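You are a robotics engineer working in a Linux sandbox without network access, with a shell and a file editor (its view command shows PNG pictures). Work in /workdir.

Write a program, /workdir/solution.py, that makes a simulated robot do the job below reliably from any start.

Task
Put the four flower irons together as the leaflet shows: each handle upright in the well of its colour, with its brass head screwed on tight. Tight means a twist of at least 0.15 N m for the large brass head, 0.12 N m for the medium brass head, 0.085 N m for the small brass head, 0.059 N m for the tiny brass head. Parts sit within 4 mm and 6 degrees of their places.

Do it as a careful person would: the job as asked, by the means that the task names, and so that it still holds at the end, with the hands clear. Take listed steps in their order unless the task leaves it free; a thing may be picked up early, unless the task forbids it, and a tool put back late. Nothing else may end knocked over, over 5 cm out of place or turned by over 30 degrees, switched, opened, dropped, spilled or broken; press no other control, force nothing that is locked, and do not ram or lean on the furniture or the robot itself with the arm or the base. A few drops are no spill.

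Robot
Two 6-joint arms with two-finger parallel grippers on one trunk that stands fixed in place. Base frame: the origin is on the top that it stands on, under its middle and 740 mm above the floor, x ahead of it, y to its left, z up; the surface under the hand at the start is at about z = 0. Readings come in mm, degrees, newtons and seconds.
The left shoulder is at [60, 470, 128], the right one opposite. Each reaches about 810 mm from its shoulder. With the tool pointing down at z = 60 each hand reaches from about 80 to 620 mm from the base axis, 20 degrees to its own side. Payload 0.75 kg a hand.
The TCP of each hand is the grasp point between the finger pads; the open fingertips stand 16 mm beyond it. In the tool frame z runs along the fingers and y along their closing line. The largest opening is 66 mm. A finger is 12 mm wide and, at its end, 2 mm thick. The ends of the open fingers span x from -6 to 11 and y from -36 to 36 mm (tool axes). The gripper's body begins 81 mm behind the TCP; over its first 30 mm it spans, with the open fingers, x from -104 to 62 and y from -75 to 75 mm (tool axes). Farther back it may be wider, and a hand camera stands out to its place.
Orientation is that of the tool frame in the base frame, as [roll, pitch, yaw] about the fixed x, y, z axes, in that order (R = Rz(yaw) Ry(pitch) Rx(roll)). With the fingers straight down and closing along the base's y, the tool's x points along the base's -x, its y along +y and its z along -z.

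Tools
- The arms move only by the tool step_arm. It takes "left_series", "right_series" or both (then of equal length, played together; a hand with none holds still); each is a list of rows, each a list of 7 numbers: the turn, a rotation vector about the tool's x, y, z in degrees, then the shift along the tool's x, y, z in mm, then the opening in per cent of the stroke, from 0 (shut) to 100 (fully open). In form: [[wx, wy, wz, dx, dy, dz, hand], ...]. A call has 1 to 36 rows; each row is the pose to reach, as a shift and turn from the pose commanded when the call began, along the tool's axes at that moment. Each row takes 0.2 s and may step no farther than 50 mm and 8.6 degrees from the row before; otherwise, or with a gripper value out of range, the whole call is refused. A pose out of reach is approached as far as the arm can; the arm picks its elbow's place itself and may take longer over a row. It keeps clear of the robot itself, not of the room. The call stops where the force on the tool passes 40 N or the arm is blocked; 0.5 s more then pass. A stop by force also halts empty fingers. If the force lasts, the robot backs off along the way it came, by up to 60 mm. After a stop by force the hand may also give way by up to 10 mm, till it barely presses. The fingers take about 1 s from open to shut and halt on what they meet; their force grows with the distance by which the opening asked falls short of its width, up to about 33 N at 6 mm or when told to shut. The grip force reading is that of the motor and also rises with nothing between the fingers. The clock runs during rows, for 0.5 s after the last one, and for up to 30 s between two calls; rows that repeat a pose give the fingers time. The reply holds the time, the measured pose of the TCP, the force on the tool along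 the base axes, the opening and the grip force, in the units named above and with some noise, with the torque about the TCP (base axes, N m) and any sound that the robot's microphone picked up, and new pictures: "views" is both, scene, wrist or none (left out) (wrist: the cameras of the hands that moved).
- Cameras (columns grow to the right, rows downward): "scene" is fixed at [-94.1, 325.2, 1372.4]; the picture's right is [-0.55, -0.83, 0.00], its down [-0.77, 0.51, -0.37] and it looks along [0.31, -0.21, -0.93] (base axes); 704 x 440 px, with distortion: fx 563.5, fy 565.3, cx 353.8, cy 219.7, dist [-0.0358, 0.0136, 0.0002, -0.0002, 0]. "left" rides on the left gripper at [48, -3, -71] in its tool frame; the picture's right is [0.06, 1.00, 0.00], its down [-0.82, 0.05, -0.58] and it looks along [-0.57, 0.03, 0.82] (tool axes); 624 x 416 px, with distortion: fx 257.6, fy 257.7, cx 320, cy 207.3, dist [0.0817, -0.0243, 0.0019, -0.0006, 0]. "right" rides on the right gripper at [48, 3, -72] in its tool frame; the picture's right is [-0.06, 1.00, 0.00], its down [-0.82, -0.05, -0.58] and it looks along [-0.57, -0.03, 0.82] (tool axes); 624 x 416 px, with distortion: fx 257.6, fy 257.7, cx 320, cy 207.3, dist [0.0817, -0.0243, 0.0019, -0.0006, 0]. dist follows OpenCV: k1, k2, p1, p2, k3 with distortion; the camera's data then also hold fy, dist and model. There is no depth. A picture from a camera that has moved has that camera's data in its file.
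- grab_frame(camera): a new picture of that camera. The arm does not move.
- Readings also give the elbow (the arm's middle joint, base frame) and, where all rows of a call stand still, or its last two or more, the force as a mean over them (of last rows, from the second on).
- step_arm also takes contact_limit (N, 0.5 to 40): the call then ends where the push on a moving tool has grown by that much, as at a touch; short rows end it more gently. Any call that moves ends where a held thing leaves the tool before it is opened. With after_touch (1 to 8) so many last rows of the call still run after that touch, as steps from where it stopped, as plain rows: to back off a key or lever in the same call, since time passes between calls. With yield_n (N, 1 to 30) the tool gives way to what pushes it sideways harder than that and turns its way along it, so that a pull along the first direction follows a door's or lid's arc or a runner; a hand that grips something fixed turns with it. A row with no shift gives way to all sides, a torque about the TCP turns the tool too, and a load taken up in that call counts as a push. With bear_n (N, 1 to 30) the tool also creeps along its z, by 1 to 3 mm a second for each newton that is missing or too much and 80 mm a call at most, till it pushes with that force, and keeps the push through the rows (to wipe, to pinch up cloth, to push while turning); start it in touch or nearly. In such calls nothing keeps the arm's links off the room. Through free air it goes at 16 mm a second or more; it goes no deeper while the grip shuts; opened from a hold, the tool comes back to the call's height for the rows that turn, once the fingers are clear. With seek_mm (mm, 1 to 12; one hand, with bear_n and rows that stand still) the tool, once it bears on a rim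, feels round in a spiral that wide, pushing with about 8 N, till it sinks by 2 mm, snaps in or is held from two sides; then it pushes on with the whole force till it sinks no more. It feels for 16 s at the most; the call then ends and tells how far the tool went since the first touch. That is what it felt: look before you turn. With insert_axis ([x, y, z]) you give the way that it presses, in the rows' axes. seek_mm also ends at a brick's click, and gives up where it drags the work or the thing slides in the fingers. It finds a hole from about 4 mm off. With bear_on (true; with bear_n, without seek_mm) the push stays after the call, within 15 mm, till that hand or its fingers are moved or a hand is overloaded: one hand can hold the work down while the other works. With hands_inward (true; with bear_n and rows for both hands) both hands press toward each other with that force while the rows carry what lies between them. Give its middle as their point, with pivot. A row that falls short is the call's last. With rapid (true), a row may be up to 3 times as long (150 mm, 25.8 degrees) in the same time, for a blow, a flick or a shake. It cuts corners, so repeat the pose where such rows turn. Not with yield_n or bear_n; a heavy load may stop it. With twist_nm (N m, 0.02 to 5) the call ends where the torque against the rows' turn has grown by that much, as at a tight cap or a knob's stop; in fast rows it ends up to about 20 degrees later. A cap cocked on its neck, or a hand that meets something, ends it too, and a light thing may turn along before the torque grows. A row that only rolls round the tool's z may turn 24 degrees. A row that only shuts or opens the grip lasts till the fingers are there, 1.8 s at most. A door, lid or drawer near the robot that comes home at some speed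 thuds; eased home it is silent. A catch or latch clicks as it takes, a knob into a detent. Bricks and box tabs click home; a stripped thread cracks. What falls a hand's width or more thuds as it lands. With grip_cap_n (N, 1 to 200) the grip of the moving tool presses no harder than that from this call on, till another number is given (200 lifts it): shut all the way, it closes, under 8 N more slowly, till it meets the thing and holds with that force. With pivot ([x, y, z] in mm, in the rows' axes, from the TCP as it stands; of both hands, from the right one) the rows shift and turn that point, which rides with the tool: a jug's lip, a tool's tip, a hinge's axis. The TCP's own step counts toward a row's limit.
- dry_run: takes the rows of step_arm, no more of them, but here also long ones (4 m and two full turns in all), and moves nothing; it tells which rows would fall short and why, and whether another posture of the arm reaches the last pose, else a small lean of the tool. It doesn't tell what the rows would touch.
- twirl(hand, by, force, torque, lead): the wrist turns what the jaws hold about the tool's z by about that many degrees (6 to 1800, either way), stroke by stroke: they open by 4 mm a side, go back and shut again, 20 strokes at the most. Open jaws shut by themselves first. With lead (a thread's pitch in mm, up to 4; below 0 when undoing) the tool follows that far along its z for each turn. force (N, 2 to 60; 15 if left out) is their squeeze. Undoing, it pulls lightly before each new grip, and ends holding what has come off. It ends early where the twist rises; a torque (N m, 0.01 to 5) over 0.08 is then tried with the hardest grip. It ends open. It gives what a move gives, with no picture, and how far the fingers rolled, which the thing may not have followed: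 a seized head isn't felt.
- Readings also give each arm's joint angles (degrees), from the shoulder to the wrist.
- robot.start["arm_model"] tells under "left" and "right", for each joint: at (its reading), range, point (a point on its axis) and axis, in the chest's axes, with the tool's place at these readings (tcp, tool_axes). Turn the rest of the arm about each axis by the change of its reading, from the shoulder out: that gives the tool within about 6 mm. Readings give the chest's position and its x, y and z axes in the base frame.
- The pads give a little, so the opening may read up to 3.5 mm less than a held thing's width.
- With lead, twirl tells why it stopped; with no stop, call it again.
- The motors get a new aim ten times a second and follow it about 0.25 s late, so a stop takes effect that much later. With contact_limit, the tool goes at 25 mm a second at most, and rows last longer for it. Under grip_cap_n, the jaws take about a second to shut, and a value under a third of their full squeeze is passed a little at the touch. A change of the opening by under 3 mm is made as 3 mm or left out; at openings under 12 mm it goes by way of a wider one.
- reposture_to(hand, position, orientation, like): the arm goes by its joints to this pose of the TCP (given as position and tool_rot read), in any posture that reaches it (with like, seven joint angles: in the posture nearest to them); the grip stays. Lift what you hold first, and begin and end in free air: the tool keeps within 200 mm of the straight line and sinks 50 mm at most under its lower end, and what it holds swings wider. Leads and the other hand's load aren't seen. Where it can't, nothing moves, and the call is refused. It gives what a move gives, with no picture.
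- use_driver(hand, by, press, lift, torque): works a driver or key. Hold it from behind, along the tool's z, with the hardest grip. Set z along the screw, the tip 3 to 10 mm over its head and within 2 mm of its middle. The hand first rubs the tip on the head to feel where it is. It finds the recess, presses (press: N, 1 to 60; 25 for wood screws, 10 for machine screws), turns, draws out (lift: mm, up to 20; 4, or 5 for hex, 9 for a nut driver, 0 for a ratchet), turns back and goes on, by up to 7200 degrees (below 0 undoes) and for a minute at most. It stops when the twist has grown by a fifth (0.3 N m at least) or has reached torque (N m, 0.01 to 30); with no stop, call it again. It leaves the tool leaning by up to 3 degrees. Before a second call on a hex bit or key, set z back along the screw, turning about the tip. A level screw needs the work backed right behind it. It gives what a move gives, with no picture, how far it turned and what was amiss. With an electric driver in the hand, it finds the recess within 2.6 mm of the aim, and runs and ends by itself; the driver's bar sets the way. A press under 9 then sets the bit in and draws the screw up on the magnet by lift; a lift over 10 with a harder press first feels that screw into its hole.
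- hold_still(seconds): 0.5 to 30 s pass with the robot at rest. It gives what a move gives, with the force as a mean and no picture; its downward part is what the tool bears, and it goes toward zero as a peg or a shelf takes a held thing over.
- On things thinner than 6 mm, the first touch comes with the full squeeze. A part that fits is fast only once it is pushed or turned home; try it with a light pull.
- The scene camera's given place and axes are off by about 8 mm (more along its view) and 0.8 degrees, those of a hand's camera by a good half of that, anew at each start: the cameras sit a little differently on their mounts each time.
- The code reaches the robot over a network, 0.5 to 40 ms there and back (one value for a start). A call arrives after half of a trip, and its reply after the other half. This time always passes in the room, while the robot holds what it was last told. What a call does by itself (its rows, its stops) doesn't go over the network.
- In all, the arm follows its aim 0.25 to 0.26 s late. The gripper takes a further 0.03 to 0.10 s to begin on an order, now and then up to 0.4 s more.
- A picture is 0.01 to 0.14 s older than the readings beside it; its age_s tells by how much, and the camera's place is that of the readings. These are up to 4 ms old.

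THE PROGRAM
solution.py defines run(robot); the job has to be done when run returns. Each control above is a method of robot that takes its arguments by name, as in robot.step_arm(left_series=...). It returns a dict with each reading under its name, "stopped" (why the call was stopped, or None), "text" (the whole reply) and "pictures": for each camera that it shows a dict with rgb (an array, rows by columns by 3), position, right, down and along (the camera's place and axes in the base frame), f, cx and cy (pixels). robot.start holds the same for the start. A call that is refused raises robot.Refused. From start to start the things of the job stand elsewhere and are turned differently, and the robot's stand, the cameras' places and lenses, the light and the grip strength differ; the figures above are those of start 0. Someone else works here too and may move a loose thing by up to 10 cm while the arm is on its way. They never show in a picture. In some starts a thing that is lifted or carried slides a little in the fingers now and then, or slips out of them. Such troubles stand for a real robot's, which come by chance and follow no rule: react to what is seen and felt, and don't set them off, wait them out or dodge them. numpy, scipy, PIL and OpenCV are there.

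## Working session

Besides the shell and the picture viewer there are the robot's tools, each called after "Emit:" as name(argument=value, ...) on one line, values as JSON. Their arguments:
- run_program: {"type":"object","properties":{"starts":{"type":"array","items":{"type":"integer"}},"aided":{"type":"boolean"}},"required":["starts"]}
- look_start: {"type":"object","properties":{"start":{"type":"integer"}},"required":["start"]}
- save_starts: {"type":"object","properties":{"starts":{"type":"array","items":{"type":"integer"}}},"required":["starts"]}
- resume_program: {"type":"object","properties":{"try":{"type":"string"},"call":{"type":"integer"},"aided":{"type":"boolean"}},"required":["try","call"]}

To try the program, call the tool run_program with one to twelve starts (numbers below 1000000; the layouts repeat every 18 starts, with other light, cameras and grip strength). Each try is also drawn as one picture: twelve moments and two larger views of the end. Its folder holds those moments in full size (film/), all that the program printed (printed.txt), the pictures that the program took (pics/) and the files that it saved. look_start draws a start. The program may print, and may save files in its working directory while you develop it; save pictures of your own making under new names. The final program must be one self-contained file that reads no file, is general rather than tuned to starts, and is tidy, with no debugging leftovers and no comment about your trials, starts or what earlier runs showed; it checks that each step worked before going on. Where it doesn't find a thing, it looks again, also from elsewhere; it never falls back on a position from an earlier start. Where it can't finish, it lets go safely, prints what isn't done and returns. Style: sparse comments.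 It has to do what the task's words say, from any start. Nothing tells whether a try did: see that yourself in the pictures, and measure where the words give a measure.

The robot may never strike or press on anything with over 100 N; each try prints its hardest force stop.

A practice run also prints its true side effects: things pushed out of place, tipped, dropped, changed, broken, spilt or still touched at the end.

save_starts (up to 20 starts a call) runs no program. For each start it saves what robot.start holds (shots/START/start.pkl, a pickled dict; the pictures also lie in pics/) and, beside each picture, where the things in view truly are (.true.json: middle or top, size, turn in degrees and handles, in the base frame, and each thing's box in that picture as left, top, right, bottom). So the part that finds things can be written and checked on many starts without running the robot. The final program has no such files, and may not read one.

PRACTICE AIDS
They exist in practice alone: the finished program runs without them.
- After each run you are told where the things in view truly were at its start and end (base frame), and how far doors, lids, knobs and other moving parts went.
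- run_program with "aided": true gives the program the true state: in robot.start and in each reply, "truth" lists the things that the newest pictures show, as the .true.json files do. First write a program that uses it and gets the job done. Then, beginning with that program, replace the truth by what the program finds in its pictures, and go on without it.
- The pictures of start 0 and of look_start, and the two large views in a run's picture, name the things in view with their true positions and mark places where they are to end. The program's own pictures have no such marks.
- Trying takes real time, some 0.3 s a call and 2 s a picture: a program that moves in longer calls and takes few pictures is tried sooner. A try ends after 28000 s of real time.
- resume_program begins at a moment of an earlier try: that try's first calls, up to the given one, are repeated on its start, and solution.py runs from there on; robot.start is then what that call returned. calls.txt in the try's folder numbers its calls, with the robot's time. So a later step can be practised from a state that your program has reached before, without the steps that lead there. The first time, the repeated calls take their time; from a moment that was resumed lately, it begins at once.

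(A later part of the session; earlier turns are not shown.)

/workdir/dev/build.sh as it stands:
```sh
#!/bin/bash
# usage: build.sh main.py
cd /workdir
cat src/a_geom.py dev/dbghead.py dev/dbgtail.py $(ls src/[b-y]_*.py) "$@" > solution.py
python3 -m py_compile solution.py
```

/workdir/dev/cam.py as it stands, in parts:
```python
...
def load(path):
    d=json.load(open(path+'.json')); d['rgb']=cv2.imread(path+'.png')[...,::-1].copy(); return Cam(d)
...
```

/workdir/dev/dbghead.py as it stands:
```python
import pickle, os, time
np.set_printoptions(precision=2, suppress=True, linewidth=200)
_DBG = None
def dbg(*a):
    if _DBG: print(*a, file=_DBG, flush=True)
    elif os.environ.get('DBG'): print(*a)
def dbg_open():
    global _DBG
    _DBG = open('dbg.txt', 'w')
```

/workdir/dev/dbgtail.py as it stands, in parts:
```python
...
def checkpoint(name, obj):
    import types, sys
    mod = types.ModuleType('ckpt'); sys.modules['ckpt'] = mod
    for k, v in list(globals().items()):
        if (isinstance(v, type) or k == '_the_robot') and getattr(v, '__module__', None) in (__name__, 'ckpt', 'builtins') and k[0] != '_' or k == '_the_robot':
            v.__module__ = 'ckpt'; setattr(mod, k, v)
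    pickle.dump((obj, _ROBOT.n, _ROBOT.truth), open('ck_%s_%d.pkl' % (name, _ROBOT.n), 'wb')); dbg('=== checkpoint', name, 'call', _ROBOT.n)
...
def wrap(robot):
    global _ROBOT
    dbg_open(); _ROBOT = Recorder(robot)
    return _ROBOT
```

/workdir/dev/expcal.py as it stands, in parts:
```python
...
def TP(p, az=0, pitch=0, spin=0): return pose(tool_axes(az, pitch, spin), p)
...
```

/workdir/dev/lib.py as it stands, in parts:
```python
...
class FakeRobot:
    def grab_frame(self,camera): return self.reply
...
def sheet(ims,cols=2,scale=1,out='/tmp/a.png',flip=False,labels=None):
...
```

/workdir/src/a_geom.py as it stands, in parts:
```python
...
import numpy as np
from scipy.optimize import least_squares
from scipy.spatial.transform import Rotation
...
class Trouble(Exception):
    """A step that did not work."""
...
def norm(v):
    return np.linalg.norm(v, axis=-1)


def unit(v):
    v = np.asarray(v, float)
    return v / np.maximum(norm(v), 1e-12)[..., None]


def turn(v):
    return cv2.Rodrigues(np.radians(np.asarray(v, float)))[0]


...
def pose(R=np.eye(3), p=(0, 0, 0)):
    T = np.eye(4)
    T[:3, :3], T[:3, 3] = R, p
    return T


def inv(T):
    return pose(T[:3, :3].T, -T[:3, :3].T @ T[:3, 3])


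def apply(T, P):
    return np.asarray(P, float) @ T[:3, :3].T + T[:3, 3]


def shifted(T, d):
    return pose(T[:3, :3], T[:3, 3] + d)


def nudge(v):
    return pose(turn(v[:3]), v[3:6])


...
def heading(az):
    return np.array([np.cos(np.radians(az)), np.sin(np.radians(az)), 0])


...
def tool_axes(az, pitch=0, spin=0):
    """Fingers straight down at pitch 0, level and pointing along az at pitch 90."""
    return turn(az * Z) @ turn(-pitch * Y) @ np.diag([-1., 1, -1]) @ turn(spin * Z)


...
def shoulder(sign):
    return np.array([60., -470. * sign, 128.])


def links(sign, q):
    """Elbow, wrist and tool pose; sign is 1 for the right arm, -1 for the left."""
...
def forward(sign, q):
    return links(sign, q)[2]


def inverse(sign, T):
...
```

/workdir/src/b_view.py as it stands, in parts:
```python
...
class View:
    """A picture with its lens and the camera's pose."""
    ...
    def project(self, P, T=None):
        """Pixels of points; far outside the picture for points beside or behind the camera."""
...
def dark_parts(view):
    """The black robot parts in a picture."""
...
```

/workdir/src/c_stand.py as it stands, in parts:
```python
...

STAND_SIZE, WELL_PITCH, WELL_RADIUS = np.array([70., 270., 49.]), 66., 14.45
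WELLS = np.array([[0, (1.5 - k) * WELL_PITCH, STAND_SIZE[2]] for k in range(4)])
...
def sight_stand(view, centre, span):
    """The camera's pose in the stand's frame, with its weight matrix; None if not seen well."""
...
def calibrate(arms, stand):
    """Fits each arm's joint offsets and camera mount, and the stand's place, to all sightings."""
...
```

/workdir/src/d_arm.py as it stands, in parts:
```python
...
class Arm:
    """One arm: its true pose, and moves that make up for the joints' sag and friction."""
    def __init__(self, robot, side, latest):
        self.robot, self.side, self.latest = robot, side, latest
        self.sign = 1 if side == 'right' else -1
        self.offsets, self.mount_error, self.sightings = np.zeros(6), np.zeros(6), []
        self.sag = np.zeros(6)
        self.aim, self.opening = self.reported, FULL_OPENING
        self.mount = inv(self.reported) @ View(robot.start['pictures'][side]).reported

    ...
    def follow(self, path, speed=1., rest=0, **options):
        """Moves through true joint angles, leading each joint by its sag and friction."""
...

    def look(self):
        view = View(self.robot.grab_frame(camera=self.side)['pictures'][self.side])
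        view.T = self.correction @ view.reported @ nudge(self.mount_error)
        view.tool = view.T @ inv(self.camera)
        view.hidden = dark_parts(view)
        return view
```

View /tmp/a.png

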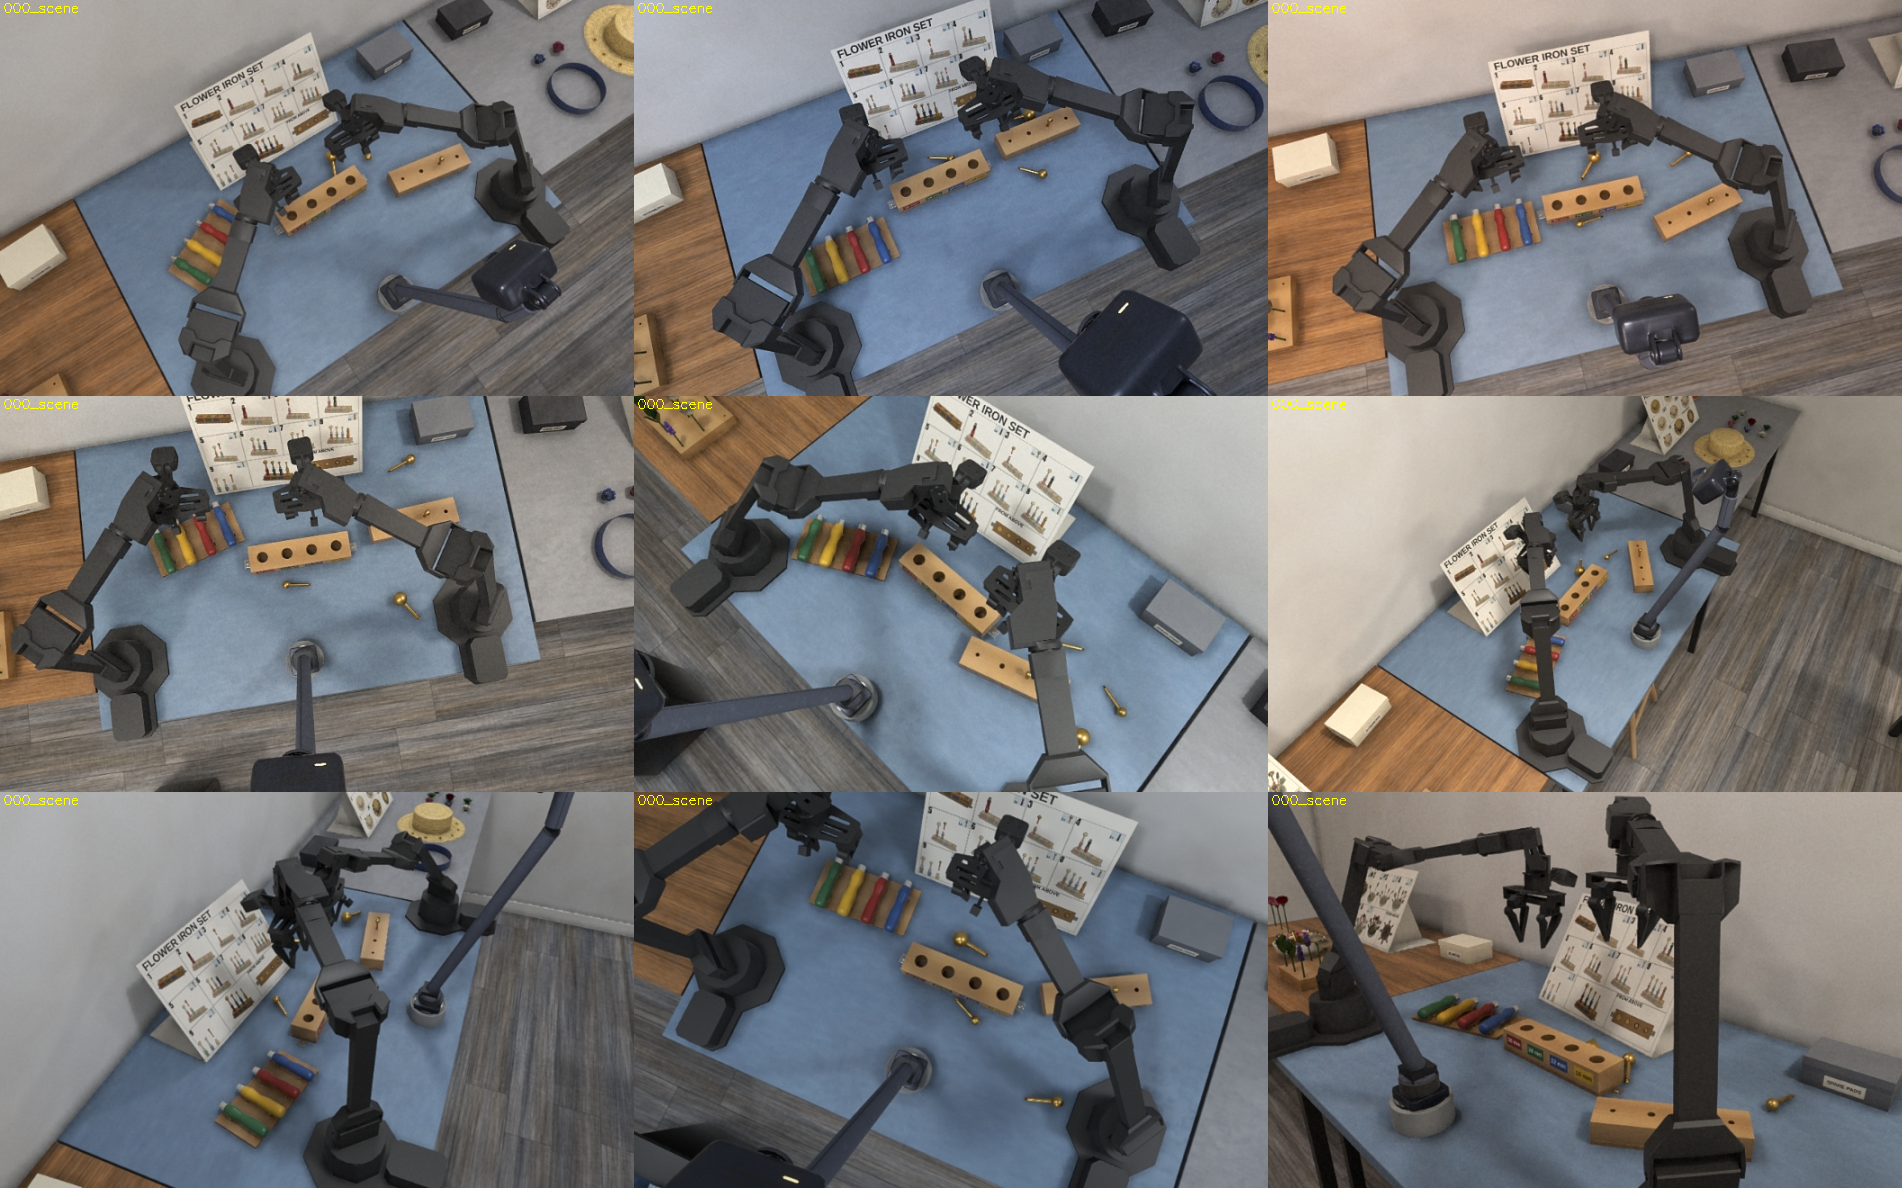

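View /tmp/b.png

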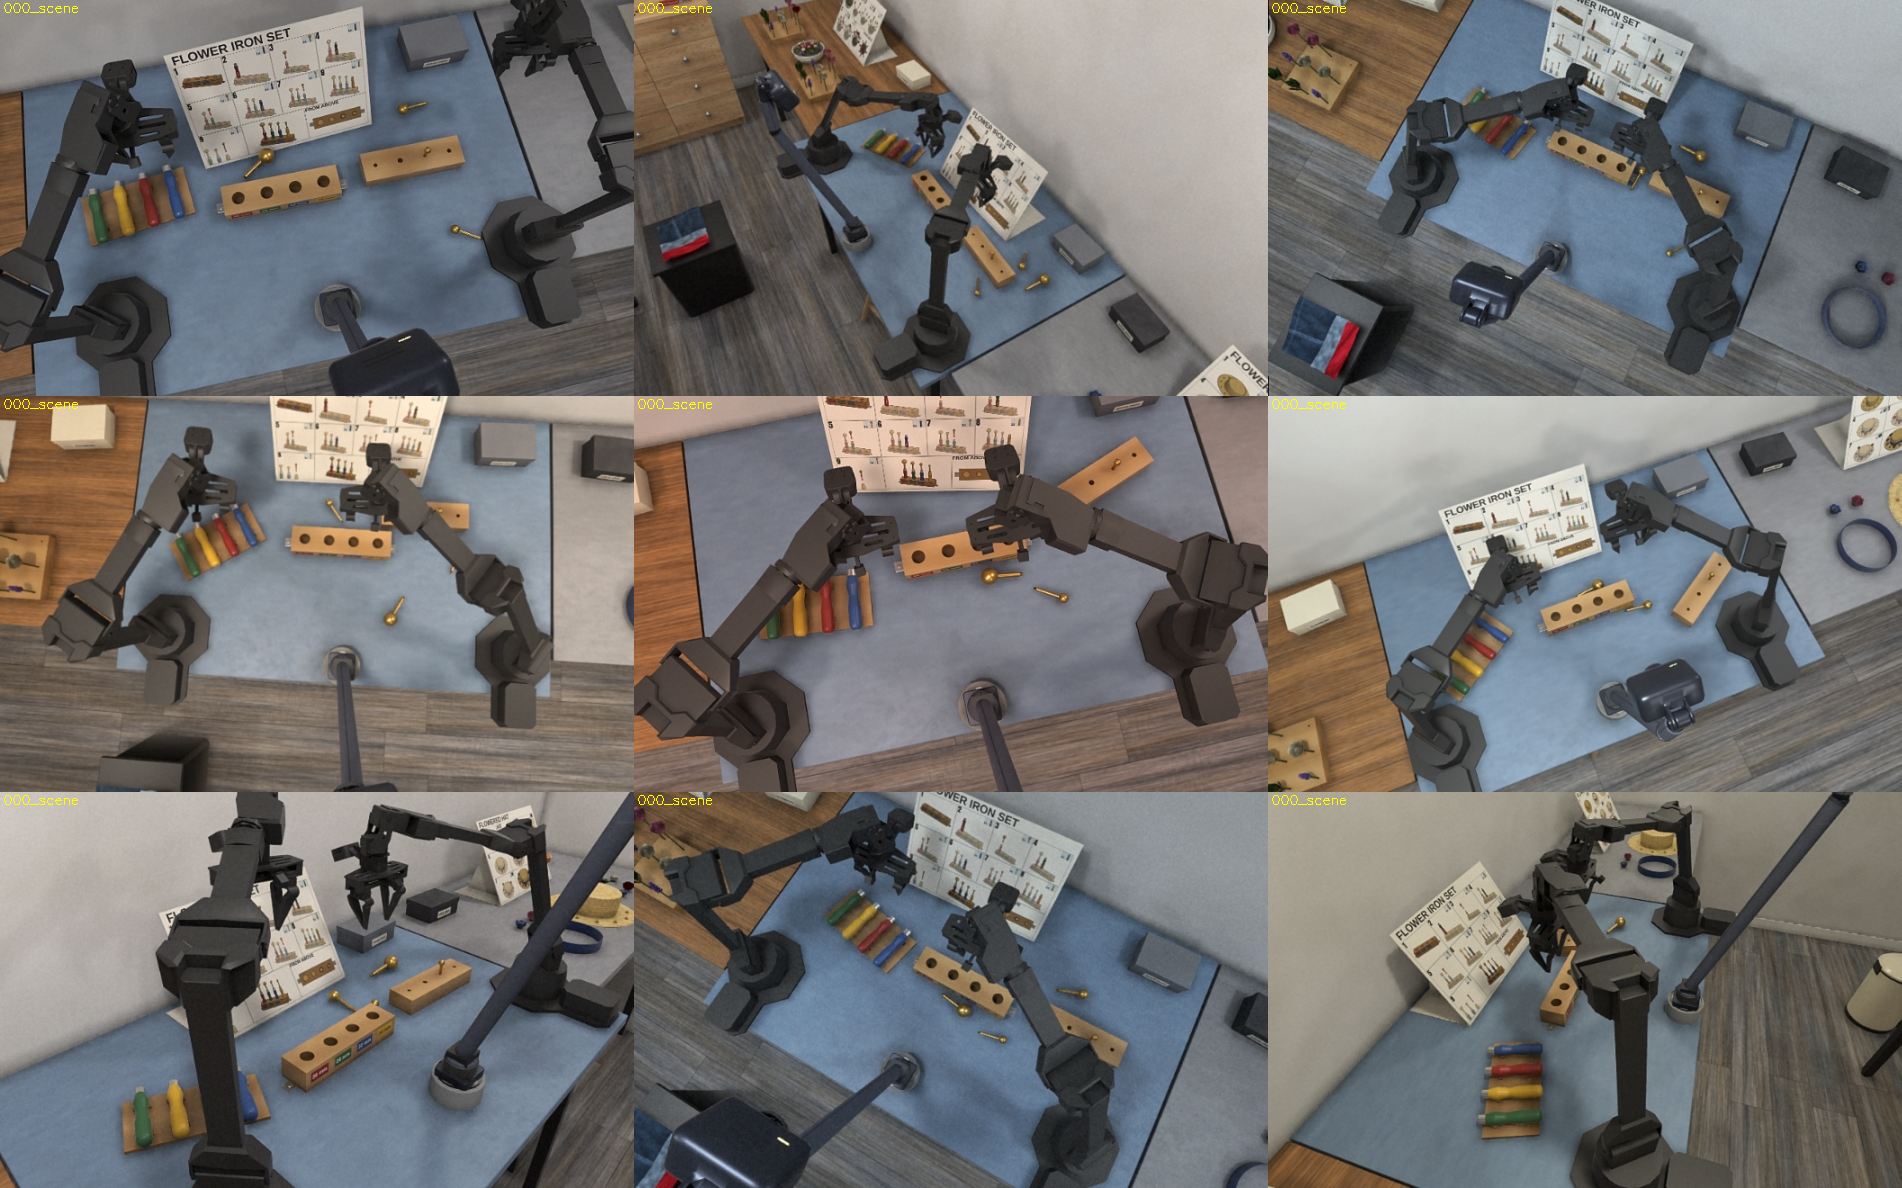

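```bash
cd /workdir && cat > /tmp/v.py <<'EOF'
exec(open('/workdir/dev/lib.py').read())
import json
for i in range(18):
    s=pickle.load(open(f'shots/{i}/start.pkl','rb'))
    th={}
    for c in('scene','left','right'):
        for t in json.load(open(f'shots/{i}/pics/000_{c}.true.json'))['things']: th[t['name']]=t
    print(i,s['left_position'],s['left_tool_rot'],s['right_position'],s['right_tool_rot'], 'leaf',th['leaflet']['centre'][:2],th['leaflet']['yaw'])
ims=[]
for i in (8,15,17,6):
    s=pickle.load(open(f'shots/{i}/start.pkl','rb')); v=View(s['pictures']['scene'])
    th={t['name']:t for t in json.load(open(f'shots/{i}/pics/000_scene.true.json'))['things']}
    im=cv2.resize(v.rgb,None,fx=1.4,fy=1.4)
    def line(a,b,c=(255,0,0)):
        P=v.project(np.linspace(a,b,20)); P=P[P[:,0]>-900]
        if len(P)>1: cv2.polylines(im,[np.round(P*1.4).astype(np.int32)],False,c,1,cv2.LINE_AA)
    t=th['leaflet']; T=pose(turn((t['yaw']+90)*Z),[*t['centre'][:2],0])
    for y in(-210,210):
        line(apply(T,[-96,y,0]),apply(T,[0,y,265])); line(apply(T,[96,y,0]),apply(T,[0,y,265]))
    for x,z in((-96,0),(0,265)): line(apply(T,[x,-210,z]),apply(T,[x,210,z]))
    line([0,0,0],[0,0,128],(0,255,0)); line([0,0,90],[-200,0,500],(0,255,0))
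    for c,r,z in (([0,0],48,0),([0,0],48,35),([60,470],100,0),([60,-470],100,0),([60,470],60,60),([60,-470],60,60)):
        for a in range(0,360,20): line(np.r_[c,z]+r*heading(a),np.r_[c,z]+r*heading(a+20),(255,255,0))
    ims.append(im)
sheet(ims,2)
EOF
python3 /tmp/v.py
```

```text
0 [302.3, 183.4, 280.5] [179.2, -0.8, 179.7] [343.3, -76.4, 226.4] [-179.0, -0.8, -179.4] leaf [627.0, 37.0] -89.0
1 [309.2, 171.4, 254.8] [179.1, -0.8, 179.7] [333.3, -114.0, 226.6] [-179.0, -0.8, -179.7] leaf [604.0, -52.0] -90.0
2 [290.6, 202.9, 273.1] [179.1, -0.7, 179.8] [340.4, -86.5, 226.1] [-179.0, -0.7, -179.6] leaf [564.0, -44.0] -89.0
3 [360.1, 212.7, 227.6] [179.1, -0.9, 179.8] [340.4, -86.9, 225.7] [-178.9, -0.8, -179.6] leaf [587.0, -30.0] -90.0
4 [348.6, 55.2, 226.2] [179.0, -0.7, 179.6] [297.9, -190.6, 283.6] [-179.2, -0.8, -179.7] leaf [598.0, 121.0] -86.0
5 [331.5, 122.5, 258.8] [179.1, -0.8, 179.7] [327.6, -128.3, 227.0] [-179.0, -0.7, -179.6] leaf [545.0, 75.0] -93.0
6 [282.4, 212.9, 310.0] [179.2, -0.9, 179.8] [286.6, -9.9, 225.6] [-178.8, -0.7, -179.4] leaf [551.0, 141.0] -98.0
7 [320.6, 269.7, 269.6] [179.3, -0.8, 179.9] [350.9, -36.0, 227.6] [-179.2, -0.5, -179.6] leaf [537.0, -30.0] -90.0
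8 [338.1, 101.2, 226.8] [179.0, -0.8, 179.7] [317.1, -155.5, 280.9] [-179.2, -0.7, -179.6] leaf [552.0, 45.0] -98.0
9 [305.0, 288.1, 324.9] [179.4, -0.8, 179.9] [394.8, -469.3, 202.0] [-179.9, -1.1, -179.5] leaf [499.0, 36.0] -85.0
10 [343.7, 78.2, 226.1] [178.9, -0.8, 179.5] [364.9, -202.6, 227.3] [-179.1, -1.0, -179.7] leaf [539.0, -45.0] -85.0
11 [336.0, 106.4, 226.7] [179.0, -0.8, 179.7] [334.4, -110.0, 227.0] [-179.0, -0.8, -179.6] leaf [625.0, 85.0] -92.0
12 [338.5, 324.4, 271.1] [179.6, -0.9, 179.9] [350.6, -36.3, 228.3] [-179.4, -0.4, -179.5] leaf [610.0, 7.0] -89.0
13 [312.4, 165.3, 227.1] [179.0, -0.8, 179.8] [270.1, -99.7, 275.1] [-178.9, -0.6, -179.7] leaf [587.0, -4.0] -101.0
14 [314.6, 161.5, 227.9] [179.1, -0.7, 179.7] [317.3, -153.6, 282.1] [-179.1, -0.6, -179.7] leaf [548.0, 66.0] -90.0
15 [268.5, 232.2, 334.1] [179.2, -0.7, 180.0] [277.9, -71.1, 252.6] [-179.0, -0.5, -179.6] leaf [529.0, 43.0] -88.0
16 [355.6, 219.1, 227.7] [179.3, -1.0, 179.8] [281.6, -59.3, 276.5] [-178.9, -0.7, -179.6] leaf [577.0, 71.0] -88.0
17 [320.5, 148.4, 227.7] [179.1, -0.8, 179.6] [332.4, -113.7, 226.8] [-179.1, -0.9, -179.5] leaf [637.0, 20.0] -90.0
```

View /tmp/a.png

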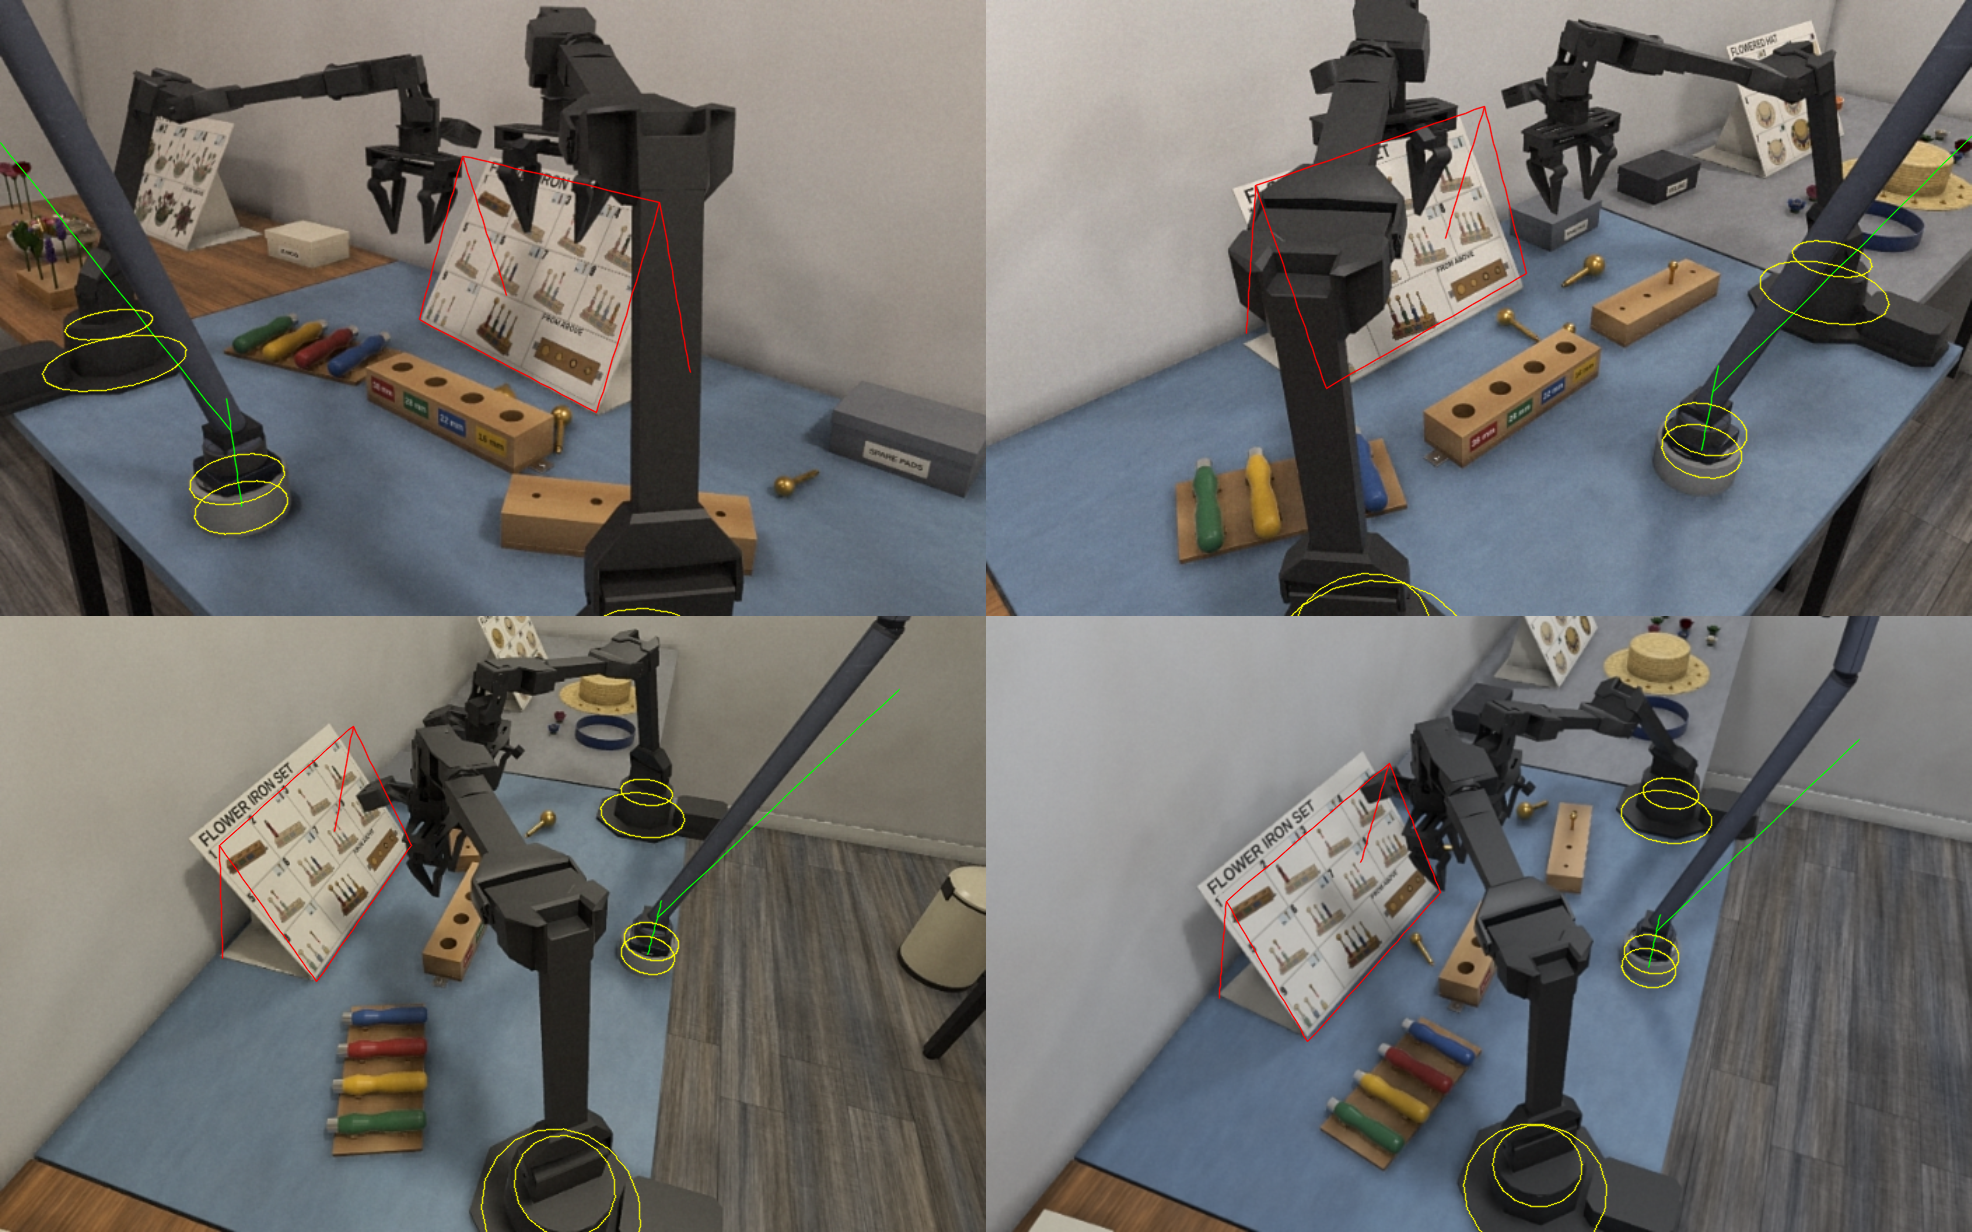

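```bash
cd /workdir && cat > src/f_room.py <<'EOF'


# ----------------------------------------------------- obstacles and paths

def chain(a, b, radius):
    """Spheres (x, y, z, radius) along a line."""
    n = int(norm(np.subtract(b, a)) / radius) + 2
    return np.c_[np.linspace(a, b, n), np.full(n, radius)]


def carried(T, spheres):
    return np.c_[apply(T, spheres[:, :3]), spheres[:, 3]]


def finger_points():
    """Points on one shut finger, from its sections: z, least and greatest x, thickness."""
    sections = np.array([(-75, -25, 28, 24), (-42, -25, 28, 23), (-20, -16, 17, 15), (0, -8, 11, 8), (16, -2, 8, 2)])
    points = []
    for z in (16, 8, 0, -10, -20, -31, -42, -53, -64):
        low, high, thick = (np.interp(z, sections[:, 0], sections[:, k]) for k in (1, 2, 3))
        points += [(x, y, z, 0) for x in np.linspace(low, high, 2 + (z < 0)) for y in (0.11 * (16 - z), thick)]
    return np.array(points)


FINGER = finger_points()
HAND_BODY = np.array([(x, y, -88, 21) for x in (-25, -4, 17) for y in np.linspace(-62, 62, 6)] + [
    (-15, 0, -118, 38), (-60, 0, -117, 32), (-90, 0, -117, 38), (48, 0, -84, 24), (30, 0, -105, 24),
    (0, 0, -160, 44), (0, 0, -200, 50)])
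FIXTURES = np.concatenate(
    [chain([0, 0, 0], [0, 0, 30], 55), chain([0, 0, 60], [0, 0, 100], 42), chain([0, 0, 90], [-170, 0, 590], 28)]
    + [chain(shoulder(s) * [1, 1, 0.2], shoulder(s) + 15 * Z, 74) for s in (-1, 1)]
    + [[(*(shoulder(s) * [1, 1, 0] + 90 * heading(a)), 26) for a in range(0, 360, 20)] for s in (-1, 1)])
JOINT_LEVER = np.array([9., 9., 8., 4., 4., 2.])
EASY_LOW, EASY_HIGH = np.array([-60, -70, 21, -168, 14, -168]), np.array([135, 66, 170, 168, 123.5, 168])


def hand_spheres(opening, load=()):
    finger = FINGER + [0, opening / 2, 0, 0]
    return np.concatenate([finger, finger * [1, -1, 1, 1], HAND_BODY, np.reshape(load, (-1, 4))])


def arm_spheres(sign, q, hand):
    elbow, wrist, T = links(sign, q)
    upper = np.linspace(shoulder(sign), elbow, 7)[3:6]
    return np.concatenate([carried(T, hand), np.c_[np.r_[upper, np.linspace(elbow, wrist, 8)[:7]],
                                                   [42, 42, 48, 66, 48, 42, 42, 42, 46, 46]]])


def reach(sign, T):
    """Joint angles for a pose that is well within reach, else None."""
    q = inverse(sign, T)
    return q if q is not None and (q > EASY_LOW).all() and (q < EASY_HIGH).all() else None


def sphere_gaps(A, B):
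    """Each sphere of A's distance from the nearest one of B."""
    square = np.sum(A[:, :3] ** 2, 1)[:, None] + np.sum(B[:, :3] ** 2, 1) - 2 * A[:, :3] @ B[:, :3].T
    return (np.sqrt(np.maximum(square, 0)) - B[:, 3]).min(1) - A[:, 3]


def upright_box(T, size):
    """A box that stands on the table: its middle's pose and its size."""
    return shifted(T, size[2] / 2 * Z), size


class Room:
    """The table, boxes and spheres that one arm has to keep clear of."""

    def __init__(self, sign, hand, boxes, spheres):
        self.sign, self.hand, self.spheres = sign, hand, spheres
        self.boxes = np.array([inv(T) for T, _ in boxes])
        self.half = np.array([size for _, size in boxes], float)[:, None] / 2

    def gaps(self, S):
        d = abs(S[:, :3] @ self.boxes[:, :3, :3].transpose(0, 2, 1) + self.boxes[:, None, :3, 3]) - self.half
        to_boxes = (norm(np.maximum(d, 0)) + np.minimum(d.max(-1), 0)).min(0)
        return np.minimum(to_boxes - S[:, 3], sphere_gaps(S, self.spheres))

    def gap(self, q, table=0.):
        """The arm's least distance from anything; that from the table counts as larger by table."""
        S = arm_spheres(self.sign, q, self.hand)
        return min(self.gaps(S).min(), (S[:, 2] - S[:, 3]).min() + table)

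    def passable(self, a, b, margin):
        length, t = abs(b - a) @ JOINT_LEVER + 1e-6, 0
        while t < 1:
            spare = self.gap(a + t * (b - a)) - margin
            if spare < 0:
                return False
            t += (spare + 8) / length
        return True

    def route(self, start, goal, margin=16.):
        """Joint angles on a short free way, found on a road map that grows until one is there."""
        nodes, rng = [start, goal], np.random.default_rng(0)
        for q in (start, goal):
            T = forward(self.sign, q)
            nodes += [reach(self.sign, shifted(T, up * Z - back * T[:3, 2]))
                      for up, back in ((0, 40), (50, 0), (50, 50), (0, 100), (120, 0), (200, 30))]
        nodes = [q for k, q in enumerate(nodes) if k < 2 or q is not None and self.gap(q) > margin]
        need = [min(margin, self.gap(q) - 2) for q in (start, goal)]
        known = {}
        for _ in range(12):
            Q = np.array(nodes)
            while True:
                cost = norm((Q[:, None] - Q) * JOINT_LEVER) + 30
                cost[:2, 2:] *= 1 + cost[:2, 2:] / 3000
                for (i, j), free in known.items():
                    cost[i, j] *= free
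                before = dijkstra(np.triu(cost, 1), directed=False, indices=1, return_predecessors=True)[1]
                if before[0] < 0:
                    break
                way = [0]
                while way[-1] != 1:
                    way.append(before[way[-1]])
                for i, j in map(sorted, zip(way, way[1:])):
                    if (i, j) not in known:
                        known[i, j] = self.passable(Q[i], Q[j], min([margin] + [need[k] for k in (i, j) if k < 2]))
                    if not known[i, j]:
                        break
                else:
                    return np.concatenate([np.linspace(Q[i], Q[j], int(abs(Q[i] - Q[j]).max() / 2) + 2)[1:]
                                           for i, j in zip(way, way[1:])])
            tried = start + rng.random((40, 1)) * (goal - start) + rng.normal(size=(40, 6)) * [20, 18, 18, 35, 25, 50]
            nodes += [q for q in np.clip(tried, EASY_LOW, EASY_HIGH) if self.gap(q) > margin + 5][:8]
        raise Trouble('no free way')
EOF
sed -i 's/^from scipy.optimize import least_squares/from scipy.optimize import least_squares\nfrom scipy.sparse.csgraph import dijkstra/' src/a_geom.py
cat > /tmp/v.py <<'EOF'
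exec(open('/workdir/dev/lib.py').read())
ims=[]
for i in (8,15,3,13):
    s=pickle.load(open(f'shots/{i}/start.pkl','rb')); v=View(s['pictures']['scene'])
    im=cv2.resize(v.rgb,None,fx=1.4,fy=1.4); im=np.clip(255*(im/255.)**.6,0,255).astype(np.uint8)
    S=np.concatenate([FIXTURES]+[arm_spheres(sg,np.delete(s[n+'_joint angles'],2),hand_spheres(66)) for n,sg in(('left',-1),('right',1))])
    m=np.zeros(im.shape[:2],np.uint8)
    for p in S:
        uv=v.project(p[:3]); 
        if uv[0]>-900: cv2.circle(m,tuple(np.round(uv*1.4).astype(int)),max(1,int(p[3]*v.K[0,0]/((p[:3]-v.eye)@v.T[:3,2])*1.4)),1,-1)
    im[(m-cv2.erode(m,np.ones((3,3),np.uint8)))>0]=(255,0,0)
    ims.append(im)
sheet(ims,2)
print(s['arm_model']['left'])
EOF
python3 /tmp/v.py | cut -c1-1500
```

```text
{'at': [50.33, 7.93, 0.0, 80.15, 0.06, 93.23, 50.09], 'range': [[-175.0, 175.0], [-104.0, 70.0], [0.0, 0.0], [2.0, 178.0], [-175.0, 175.0], [-105.0, 126.0], [-175.0, 175.0]], 'point': [[60.0, 470.0, -48.0], [60.0, 470.0, 0.0], [60.0, 470.0, 0.0], [124.1, 392.8, 289.0], [251.6, 238.9, 295.7], [315.4, 161.9, 299.0], [313.8, 163.7, 194.3]], 'axis': [[0.0, 0.0, -1.0], [0.7698, 0.6383, 0.0], [0.0, 0.0, 0.0], [0.7698, 0.6383, 0.0], [-0.638, 0.7693, -0.0335], [0.7698, 0.6383, -0.001], [0.0154, -0.0169, 0.9997]], 'slides': [False, False, False, False, False, False, False], 'tcp': [312.4, 165.3, 99.3], 'tool_axes': [[-0.9999, 0.0033, 0.0146], [0.0036, 0.9999, 0.0168], [-0.0146, 0.0169, -0.9998]]}
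```

View /tmp/a.png

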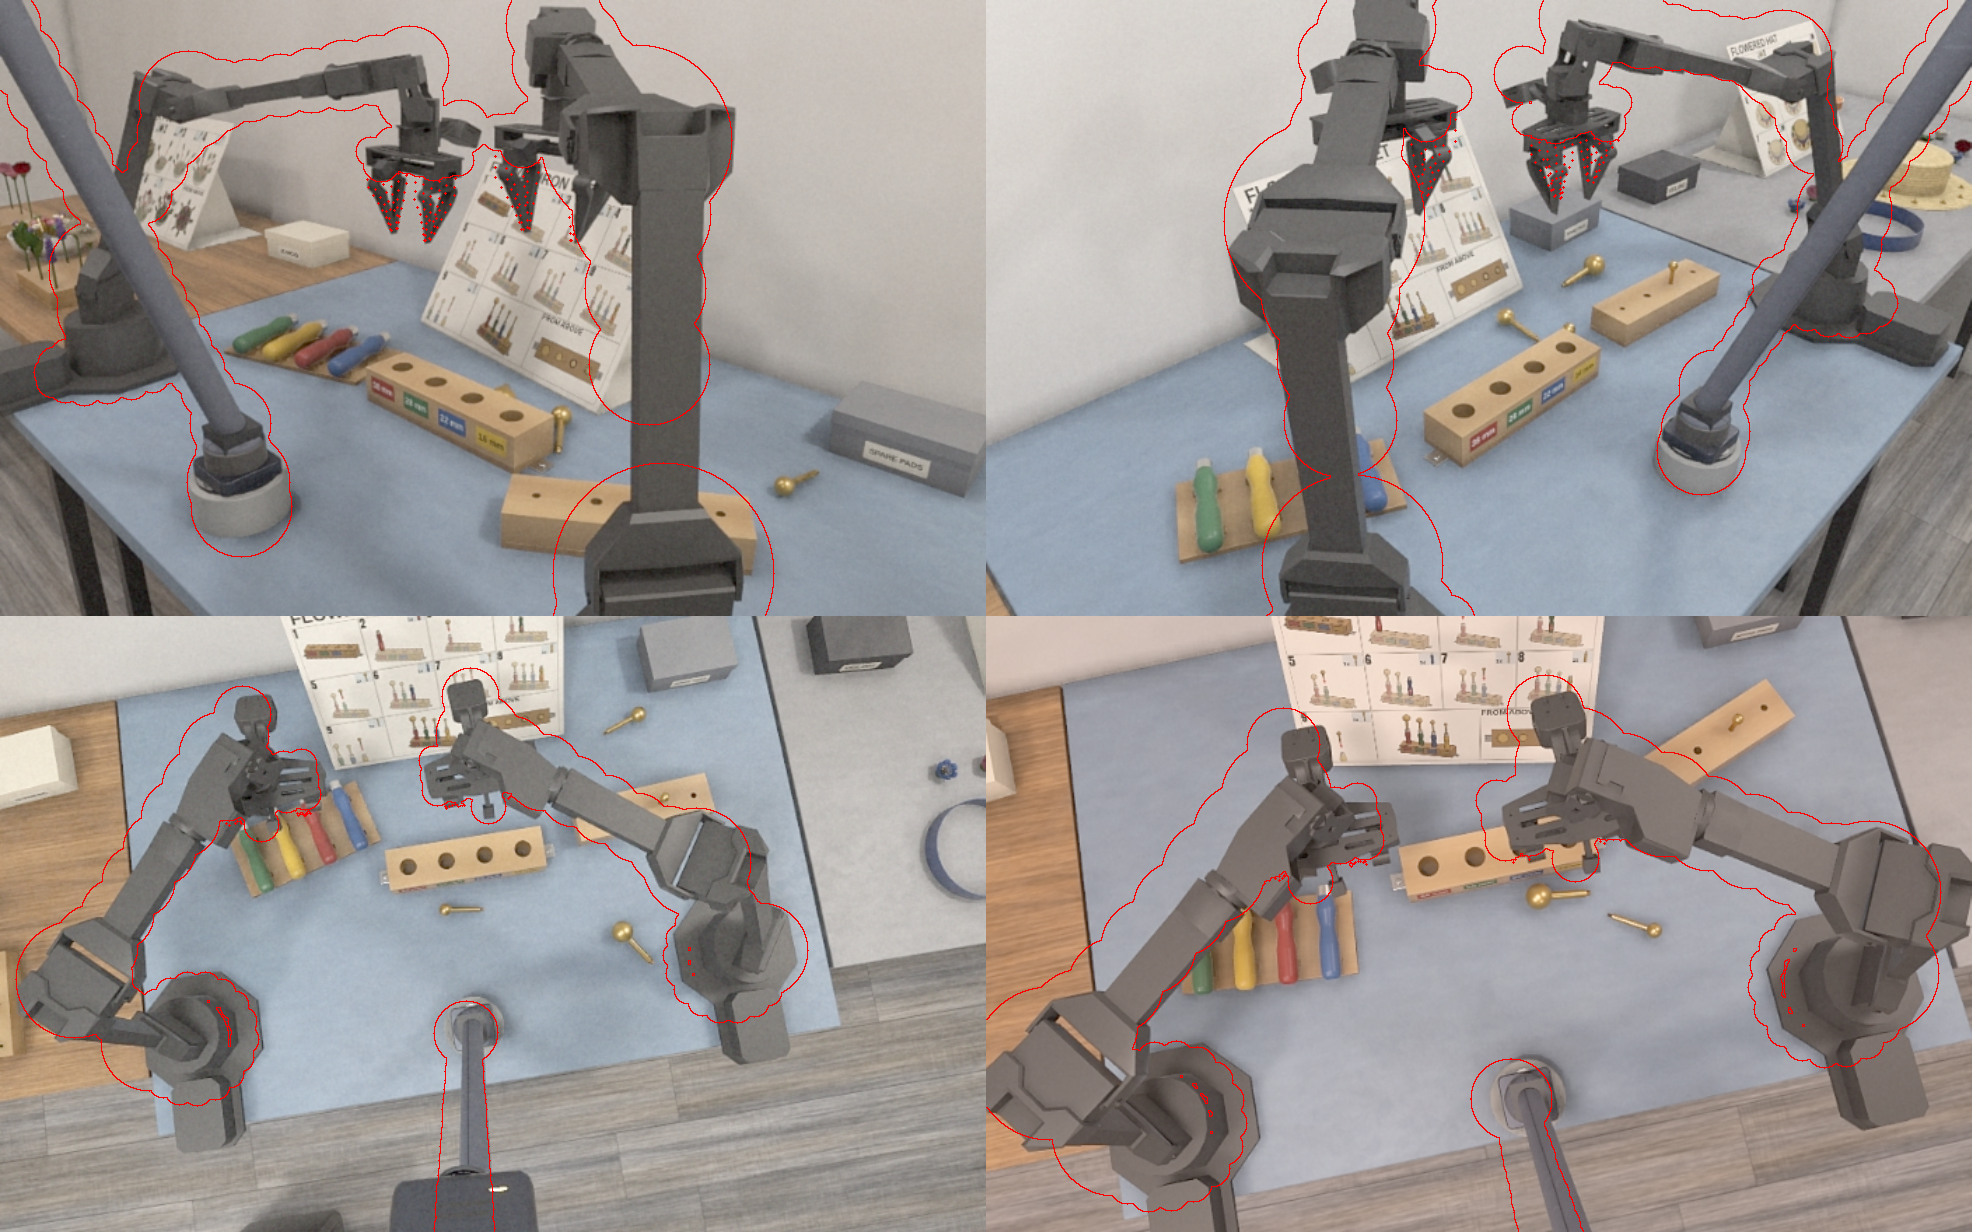

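```bash
cd /workdir && python3 - <<'EOF'
import re
s=open('src/d_arm.py').read()
s=s[:s.index('    def look(self):')]+'''    def look(self):
        view = View(self.robot.grab_frame(camera=self.side)['pictures'][self.side])
        view.arm, view.motors, view.hidden = self, self.motors, dark_parts(view)
        return self.locate(view)

    def locate(self, view):
        """Gives a view of this arm's camera its true pose."""
        view.on_tool = inv(forward(self.sign, view.motors)) @ view.reported
        view.T = forward(self.sign, view.motors + self.offsets) @ view.on_tool @ nudge(self.mount_error)
        view.tool = view.T @ inv(self.camera)
        return view
'''
s=s.replace("        self.sag = np.zeros(6)\n","        self.sag = np.zeros(6)\n        self.part = self.hold = None\n")
open('src/d_arm.py','w').write(s)
s=open('src/c_stand.py').read()
s=s.replace("np.array([70., 270., 49.])","np.array([70., 270., 50.])")
open('src/c_stand.py','w').write(s)
EOF
cat > dev/e9.py <<'EOF'
def leaflet_box(foot):
    T = foot @ pose(turn(25 * Y), [0, 0, 0])
    return T @ pose(p=[60, 0, 145]), (120, 440, 320)
class Bench:
    def __init__(self, robot):
        latest = {k: v for k, v in robot.start.items() if k != 'pictures'}
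        self.arms = [Arm(robot, s, latest) for s in ('left', 'right')]
        self.stand = None; self.views = []
    def room(self, arm):
        other = self.arms[arm is self.arms[0]]
        boxes = [upright_box(pose(p=[400, 0, 0]), (2000, 2000, 90)), (leaflet_box(pose(p=[395, 30, 0]))[0], (120, 700, 320))]
        return Room(arm.sign, hand_spheres(arm.opening), boxes, np.r_[FIXTURES, arm_spheres(other.sign, other.q, hand_spheres(other.opening))])
    def go(self, arm, T):
        q = reach(arm.sign, T); room = self.room(arm)
        if q is None or room.gap(q) < 10: dbg('skip', T[:3, 3], q); return False
        arm.follow(room.route(arm.q, q), rest=2); return True
    def sight(self, view, centre, span):
        s = sight_stand(view, centre, span)
        if s:
            view.arm.sightings.append((view.motors, view.on_tool, *s))
            self.stand = calibrate(self.arms, view.T @ inv(s[0]) if self.stand is None else self.stand)
        else: dbg('no sight')
def run(robot):
    robot = wrap(robot); B = Bench(robot)
    for a in B.arms: B.go(a, TP([200, -400 * a.sign, 300]))
    robot.grab_frame(camera='scene')
    for a in B.arms:
        for x, y, pitch in ((200, 400, 0), (310, 400, 8), (310, 170, 0), (180, 150, 0)):
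            if B.go(a, TP([x, -y * a.sign, 290], 0, pitch)):
                v = a.look(); B.views.append(v)
                if y < 200: B.sight(v, *(([290, 30], 150) if B.stand is None else (B.stand[:2, 3], 80)))
        for az, pitch, spin, d in ((0, -10, 0, 230), (0, 30, 0, 210), (-35, 0, 0, 220), (20, 20, -35, 190), (45, -20, 0, 200), (45, 40, 0, 230), (90, 30, 20, 230), (90, -15, 0, 220), (130, -10, 0, 220)):
            R = tool_axes(a.sign * az, pitch, a.sign * spin)
            c = apply(B.stand, [0, 0, 49]) - d * (R @ unit([-.33, 0, .94]))
            if B.go(a, pose(R, c - R @ a.mount[:3, 3])):
                v = a.look(); B.views.append(v); B.sight(v, B.stand[:2, 3], 40)
        B.go(a, TP([200, -400 * a.sign, 300]))
    checkpoint('cal', (B.arms, B.stand))
EOF
dev/build.sh dev/expcal.py dev/e9.py
```

```text
(no output)
```

Emit:
run_program(starts=[18,19,20], aided=true)

```text
start 18: the program ran to its end; ended at 57 s after 41 calls; force stops 0; side effects: none; picture: runs/023_start18/film.png
truly, at the start (base frame, mm): red iron handle middle [411.0, 320.0, 22.0], turned -64.0 degrees; green iron handle middle [359.0, 428.0, 22.0], turned -64.0 degrees; blue iron handle middle [437.0, 266.0, 22.0], turned -64.0 degrees; yellow iron handle middle [385.0, 374.0, 22.0], turned -64.0 degrees; large brass head middle [412.0, -74.0, 13.0], turned 155.0 degrees; medium brass head middle [416.0, -367.0, 10.0], turned 67.0 degrees; small brass head middle [407.0, -187.0, 8.0], turned -17.0 degrees; tiny brass head middle [237.0, -330.0, 45.0], turned -100.0 degrees; handle rest middle [398.0, 347.0, 7.0], turned -64.0 degrees; leaflet middle [627.0, 37.0, 133.0], turned -89.0 degrees; drilled block middle [242.0, -300.0, 21.0], turned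 -100.0 degrees
truly, at the end (base frame, mm): red iron handle middle [411.0, 320.0, 22.0], turned -64.0 degrees; green iron handle middle [359.0, 428.0, 22.0], turned -64.0 degrees; yellow iron handle middle [385.0, 374.0, 22.0], turned -64.0 degrees; large brass head middle [412.0, -74.0, 13.0], turned 155.0 degrees; medium brass head middle [416.0, -367.0, 10.0], turned 67.0 degrees; small brass head middle [407.0, -187.0, 8.0], turned -17.0 degrees; tiny brass head middle [237.0, -330.0, 45.0], turned -100.0 degrees; drilled block middle [242.0, -300.0, 21.0], turned -100.0 degrees; handle rest middle [398.0, 347.0, 7.0], turned -64.0 degrees

start 19: the program ran to its end; ended at 56 s after 41 calls; force stops 0; side effects: none; picture: runs/023_start19/film.png
truly, at the start (base frame, mm): red iron handle middle [245.0, 294.0, 22.0], turned -89.0 degrees; green iron handle middle [242.0, 414.0, 22.0], turned -89.0 degrees; blue iron handle middle [247.0, 234.0, 22.0], turned -89.0 degrees; yellow iron handle middle [244.0, 354.0, 22.0], turned -89.0 degrees; large brass head middle [427.0, -277.0, 13.0], turned 77.0 degrees; medium brass head middle [259.0, -232.0, 10.0], turned 46.0 degrees; small brass head middle [404.0, -12.0, 8.0], turned 61.0 degrees; tiny brass head middle [358.0, -325.0, 45.0], turned -90.0 degrees; handle rest middle [245.0, 324.0, 7.0], turned -89.0 degrees; drilled block middle [358.0, -295.0, 21.0], turned -90.0 degrees; leaflet middle [604.0, -52.0, 133.0], turned -90.0 degrees
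truly, at the end (base frame, mm): red iron handle middle [245.0, 294.0, 22.0], turned -89.0 degrees; green iron handle middle [242.0, 414.0, 22.0], turned -89.0 degrees; blue iron handle middle [247.0, 234.0, 22.0], turned -89.0 degrees; yellow iron handle middle [244.0, 354.0, 22.0], turned -89.0 degrees; large brass head middle [427.0, -277.0, 13.0], turned 77.0 degrees; medium brass head middle [259.0, -232.0, 10.0], turned 46.0 degrees; small brass head middle [404.0, -12.0, 8.0], turned 61.0 degrees; tiny brass head middle [358.0, -325.0, 45.0], turned -90.0 degrees; handle rest middle [245.0, 324.0, 7.0], turned -89.0 degrees; drilled block middle [358.0, -295.0, 21.0], turned -90.0 degrees

start 20: the program ran to its end; ended at 59 s after 43 calls; force stops 0; side effects: none; picture: runs/023_start20/film.png
truly, at the start (base frame, mm): red iron handle middle [263.0, 228.0, 22.0], turned -88.0 degrees; green iron handle middle [259.0, 348.0, 22.0], turned -88.0 degrees; blue iron handle middle [265.0, 168.0, 22.0], turned -88.0 degrees; yellow iron handle middle [261.0, 288.0, 22.0], turned -88.0 degrees; large brass head middle [392.0, -46.0, 13.0], turned 137.0 degrees; medium brass head middle [357.0, -310.0, 10.0], turned 113.0 degrees; small brass head middle [234.0, -10.0, 8.0], turned -81.0 degrees; tiny brass head middle [198.0, -333.0, 45.0], turned -77.0 degrees; leaflet middle [564.0, -44.0, 133.0], turned -89.0 degrees; handle rest middle [262.0, 258.0, 7.0], turned -88.0 degrees; drilled block middle [191.0, -303.0, 21.0], turned -77.0 degrees
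truly, at the end (base frame, mm): red iron handle middle [263.0, 228.0, 22.0], turned -88.0 degrees; green iron handle middle [259.0, 348.0, 22.0], turned -88.0 degrees; blue iron handle middle [265.0, 168.0, 22.0], turned -88.0 degrees; yellow iron handle middle [261.0, 288.0, 22.0], turned -88.0 degrees; large brass head middle [392.0, -46.0, 13.0], turned 137.0 degrees; medium brass head middle [357.0, -310.0, 10.0], turned 113.0 degrees; small brass head middle [234.0, -10.0, 8.0], turned -81.0 degrees; tiny brass head middle [198.0, -333.0, 45.0], turned -77.0 degrees; drilled block middle [191.0, -303.0, 21.0], turned -77.0 degrees; handle rest middle [262.0, 258.0, 7.0], turned -88.0 degrees
```

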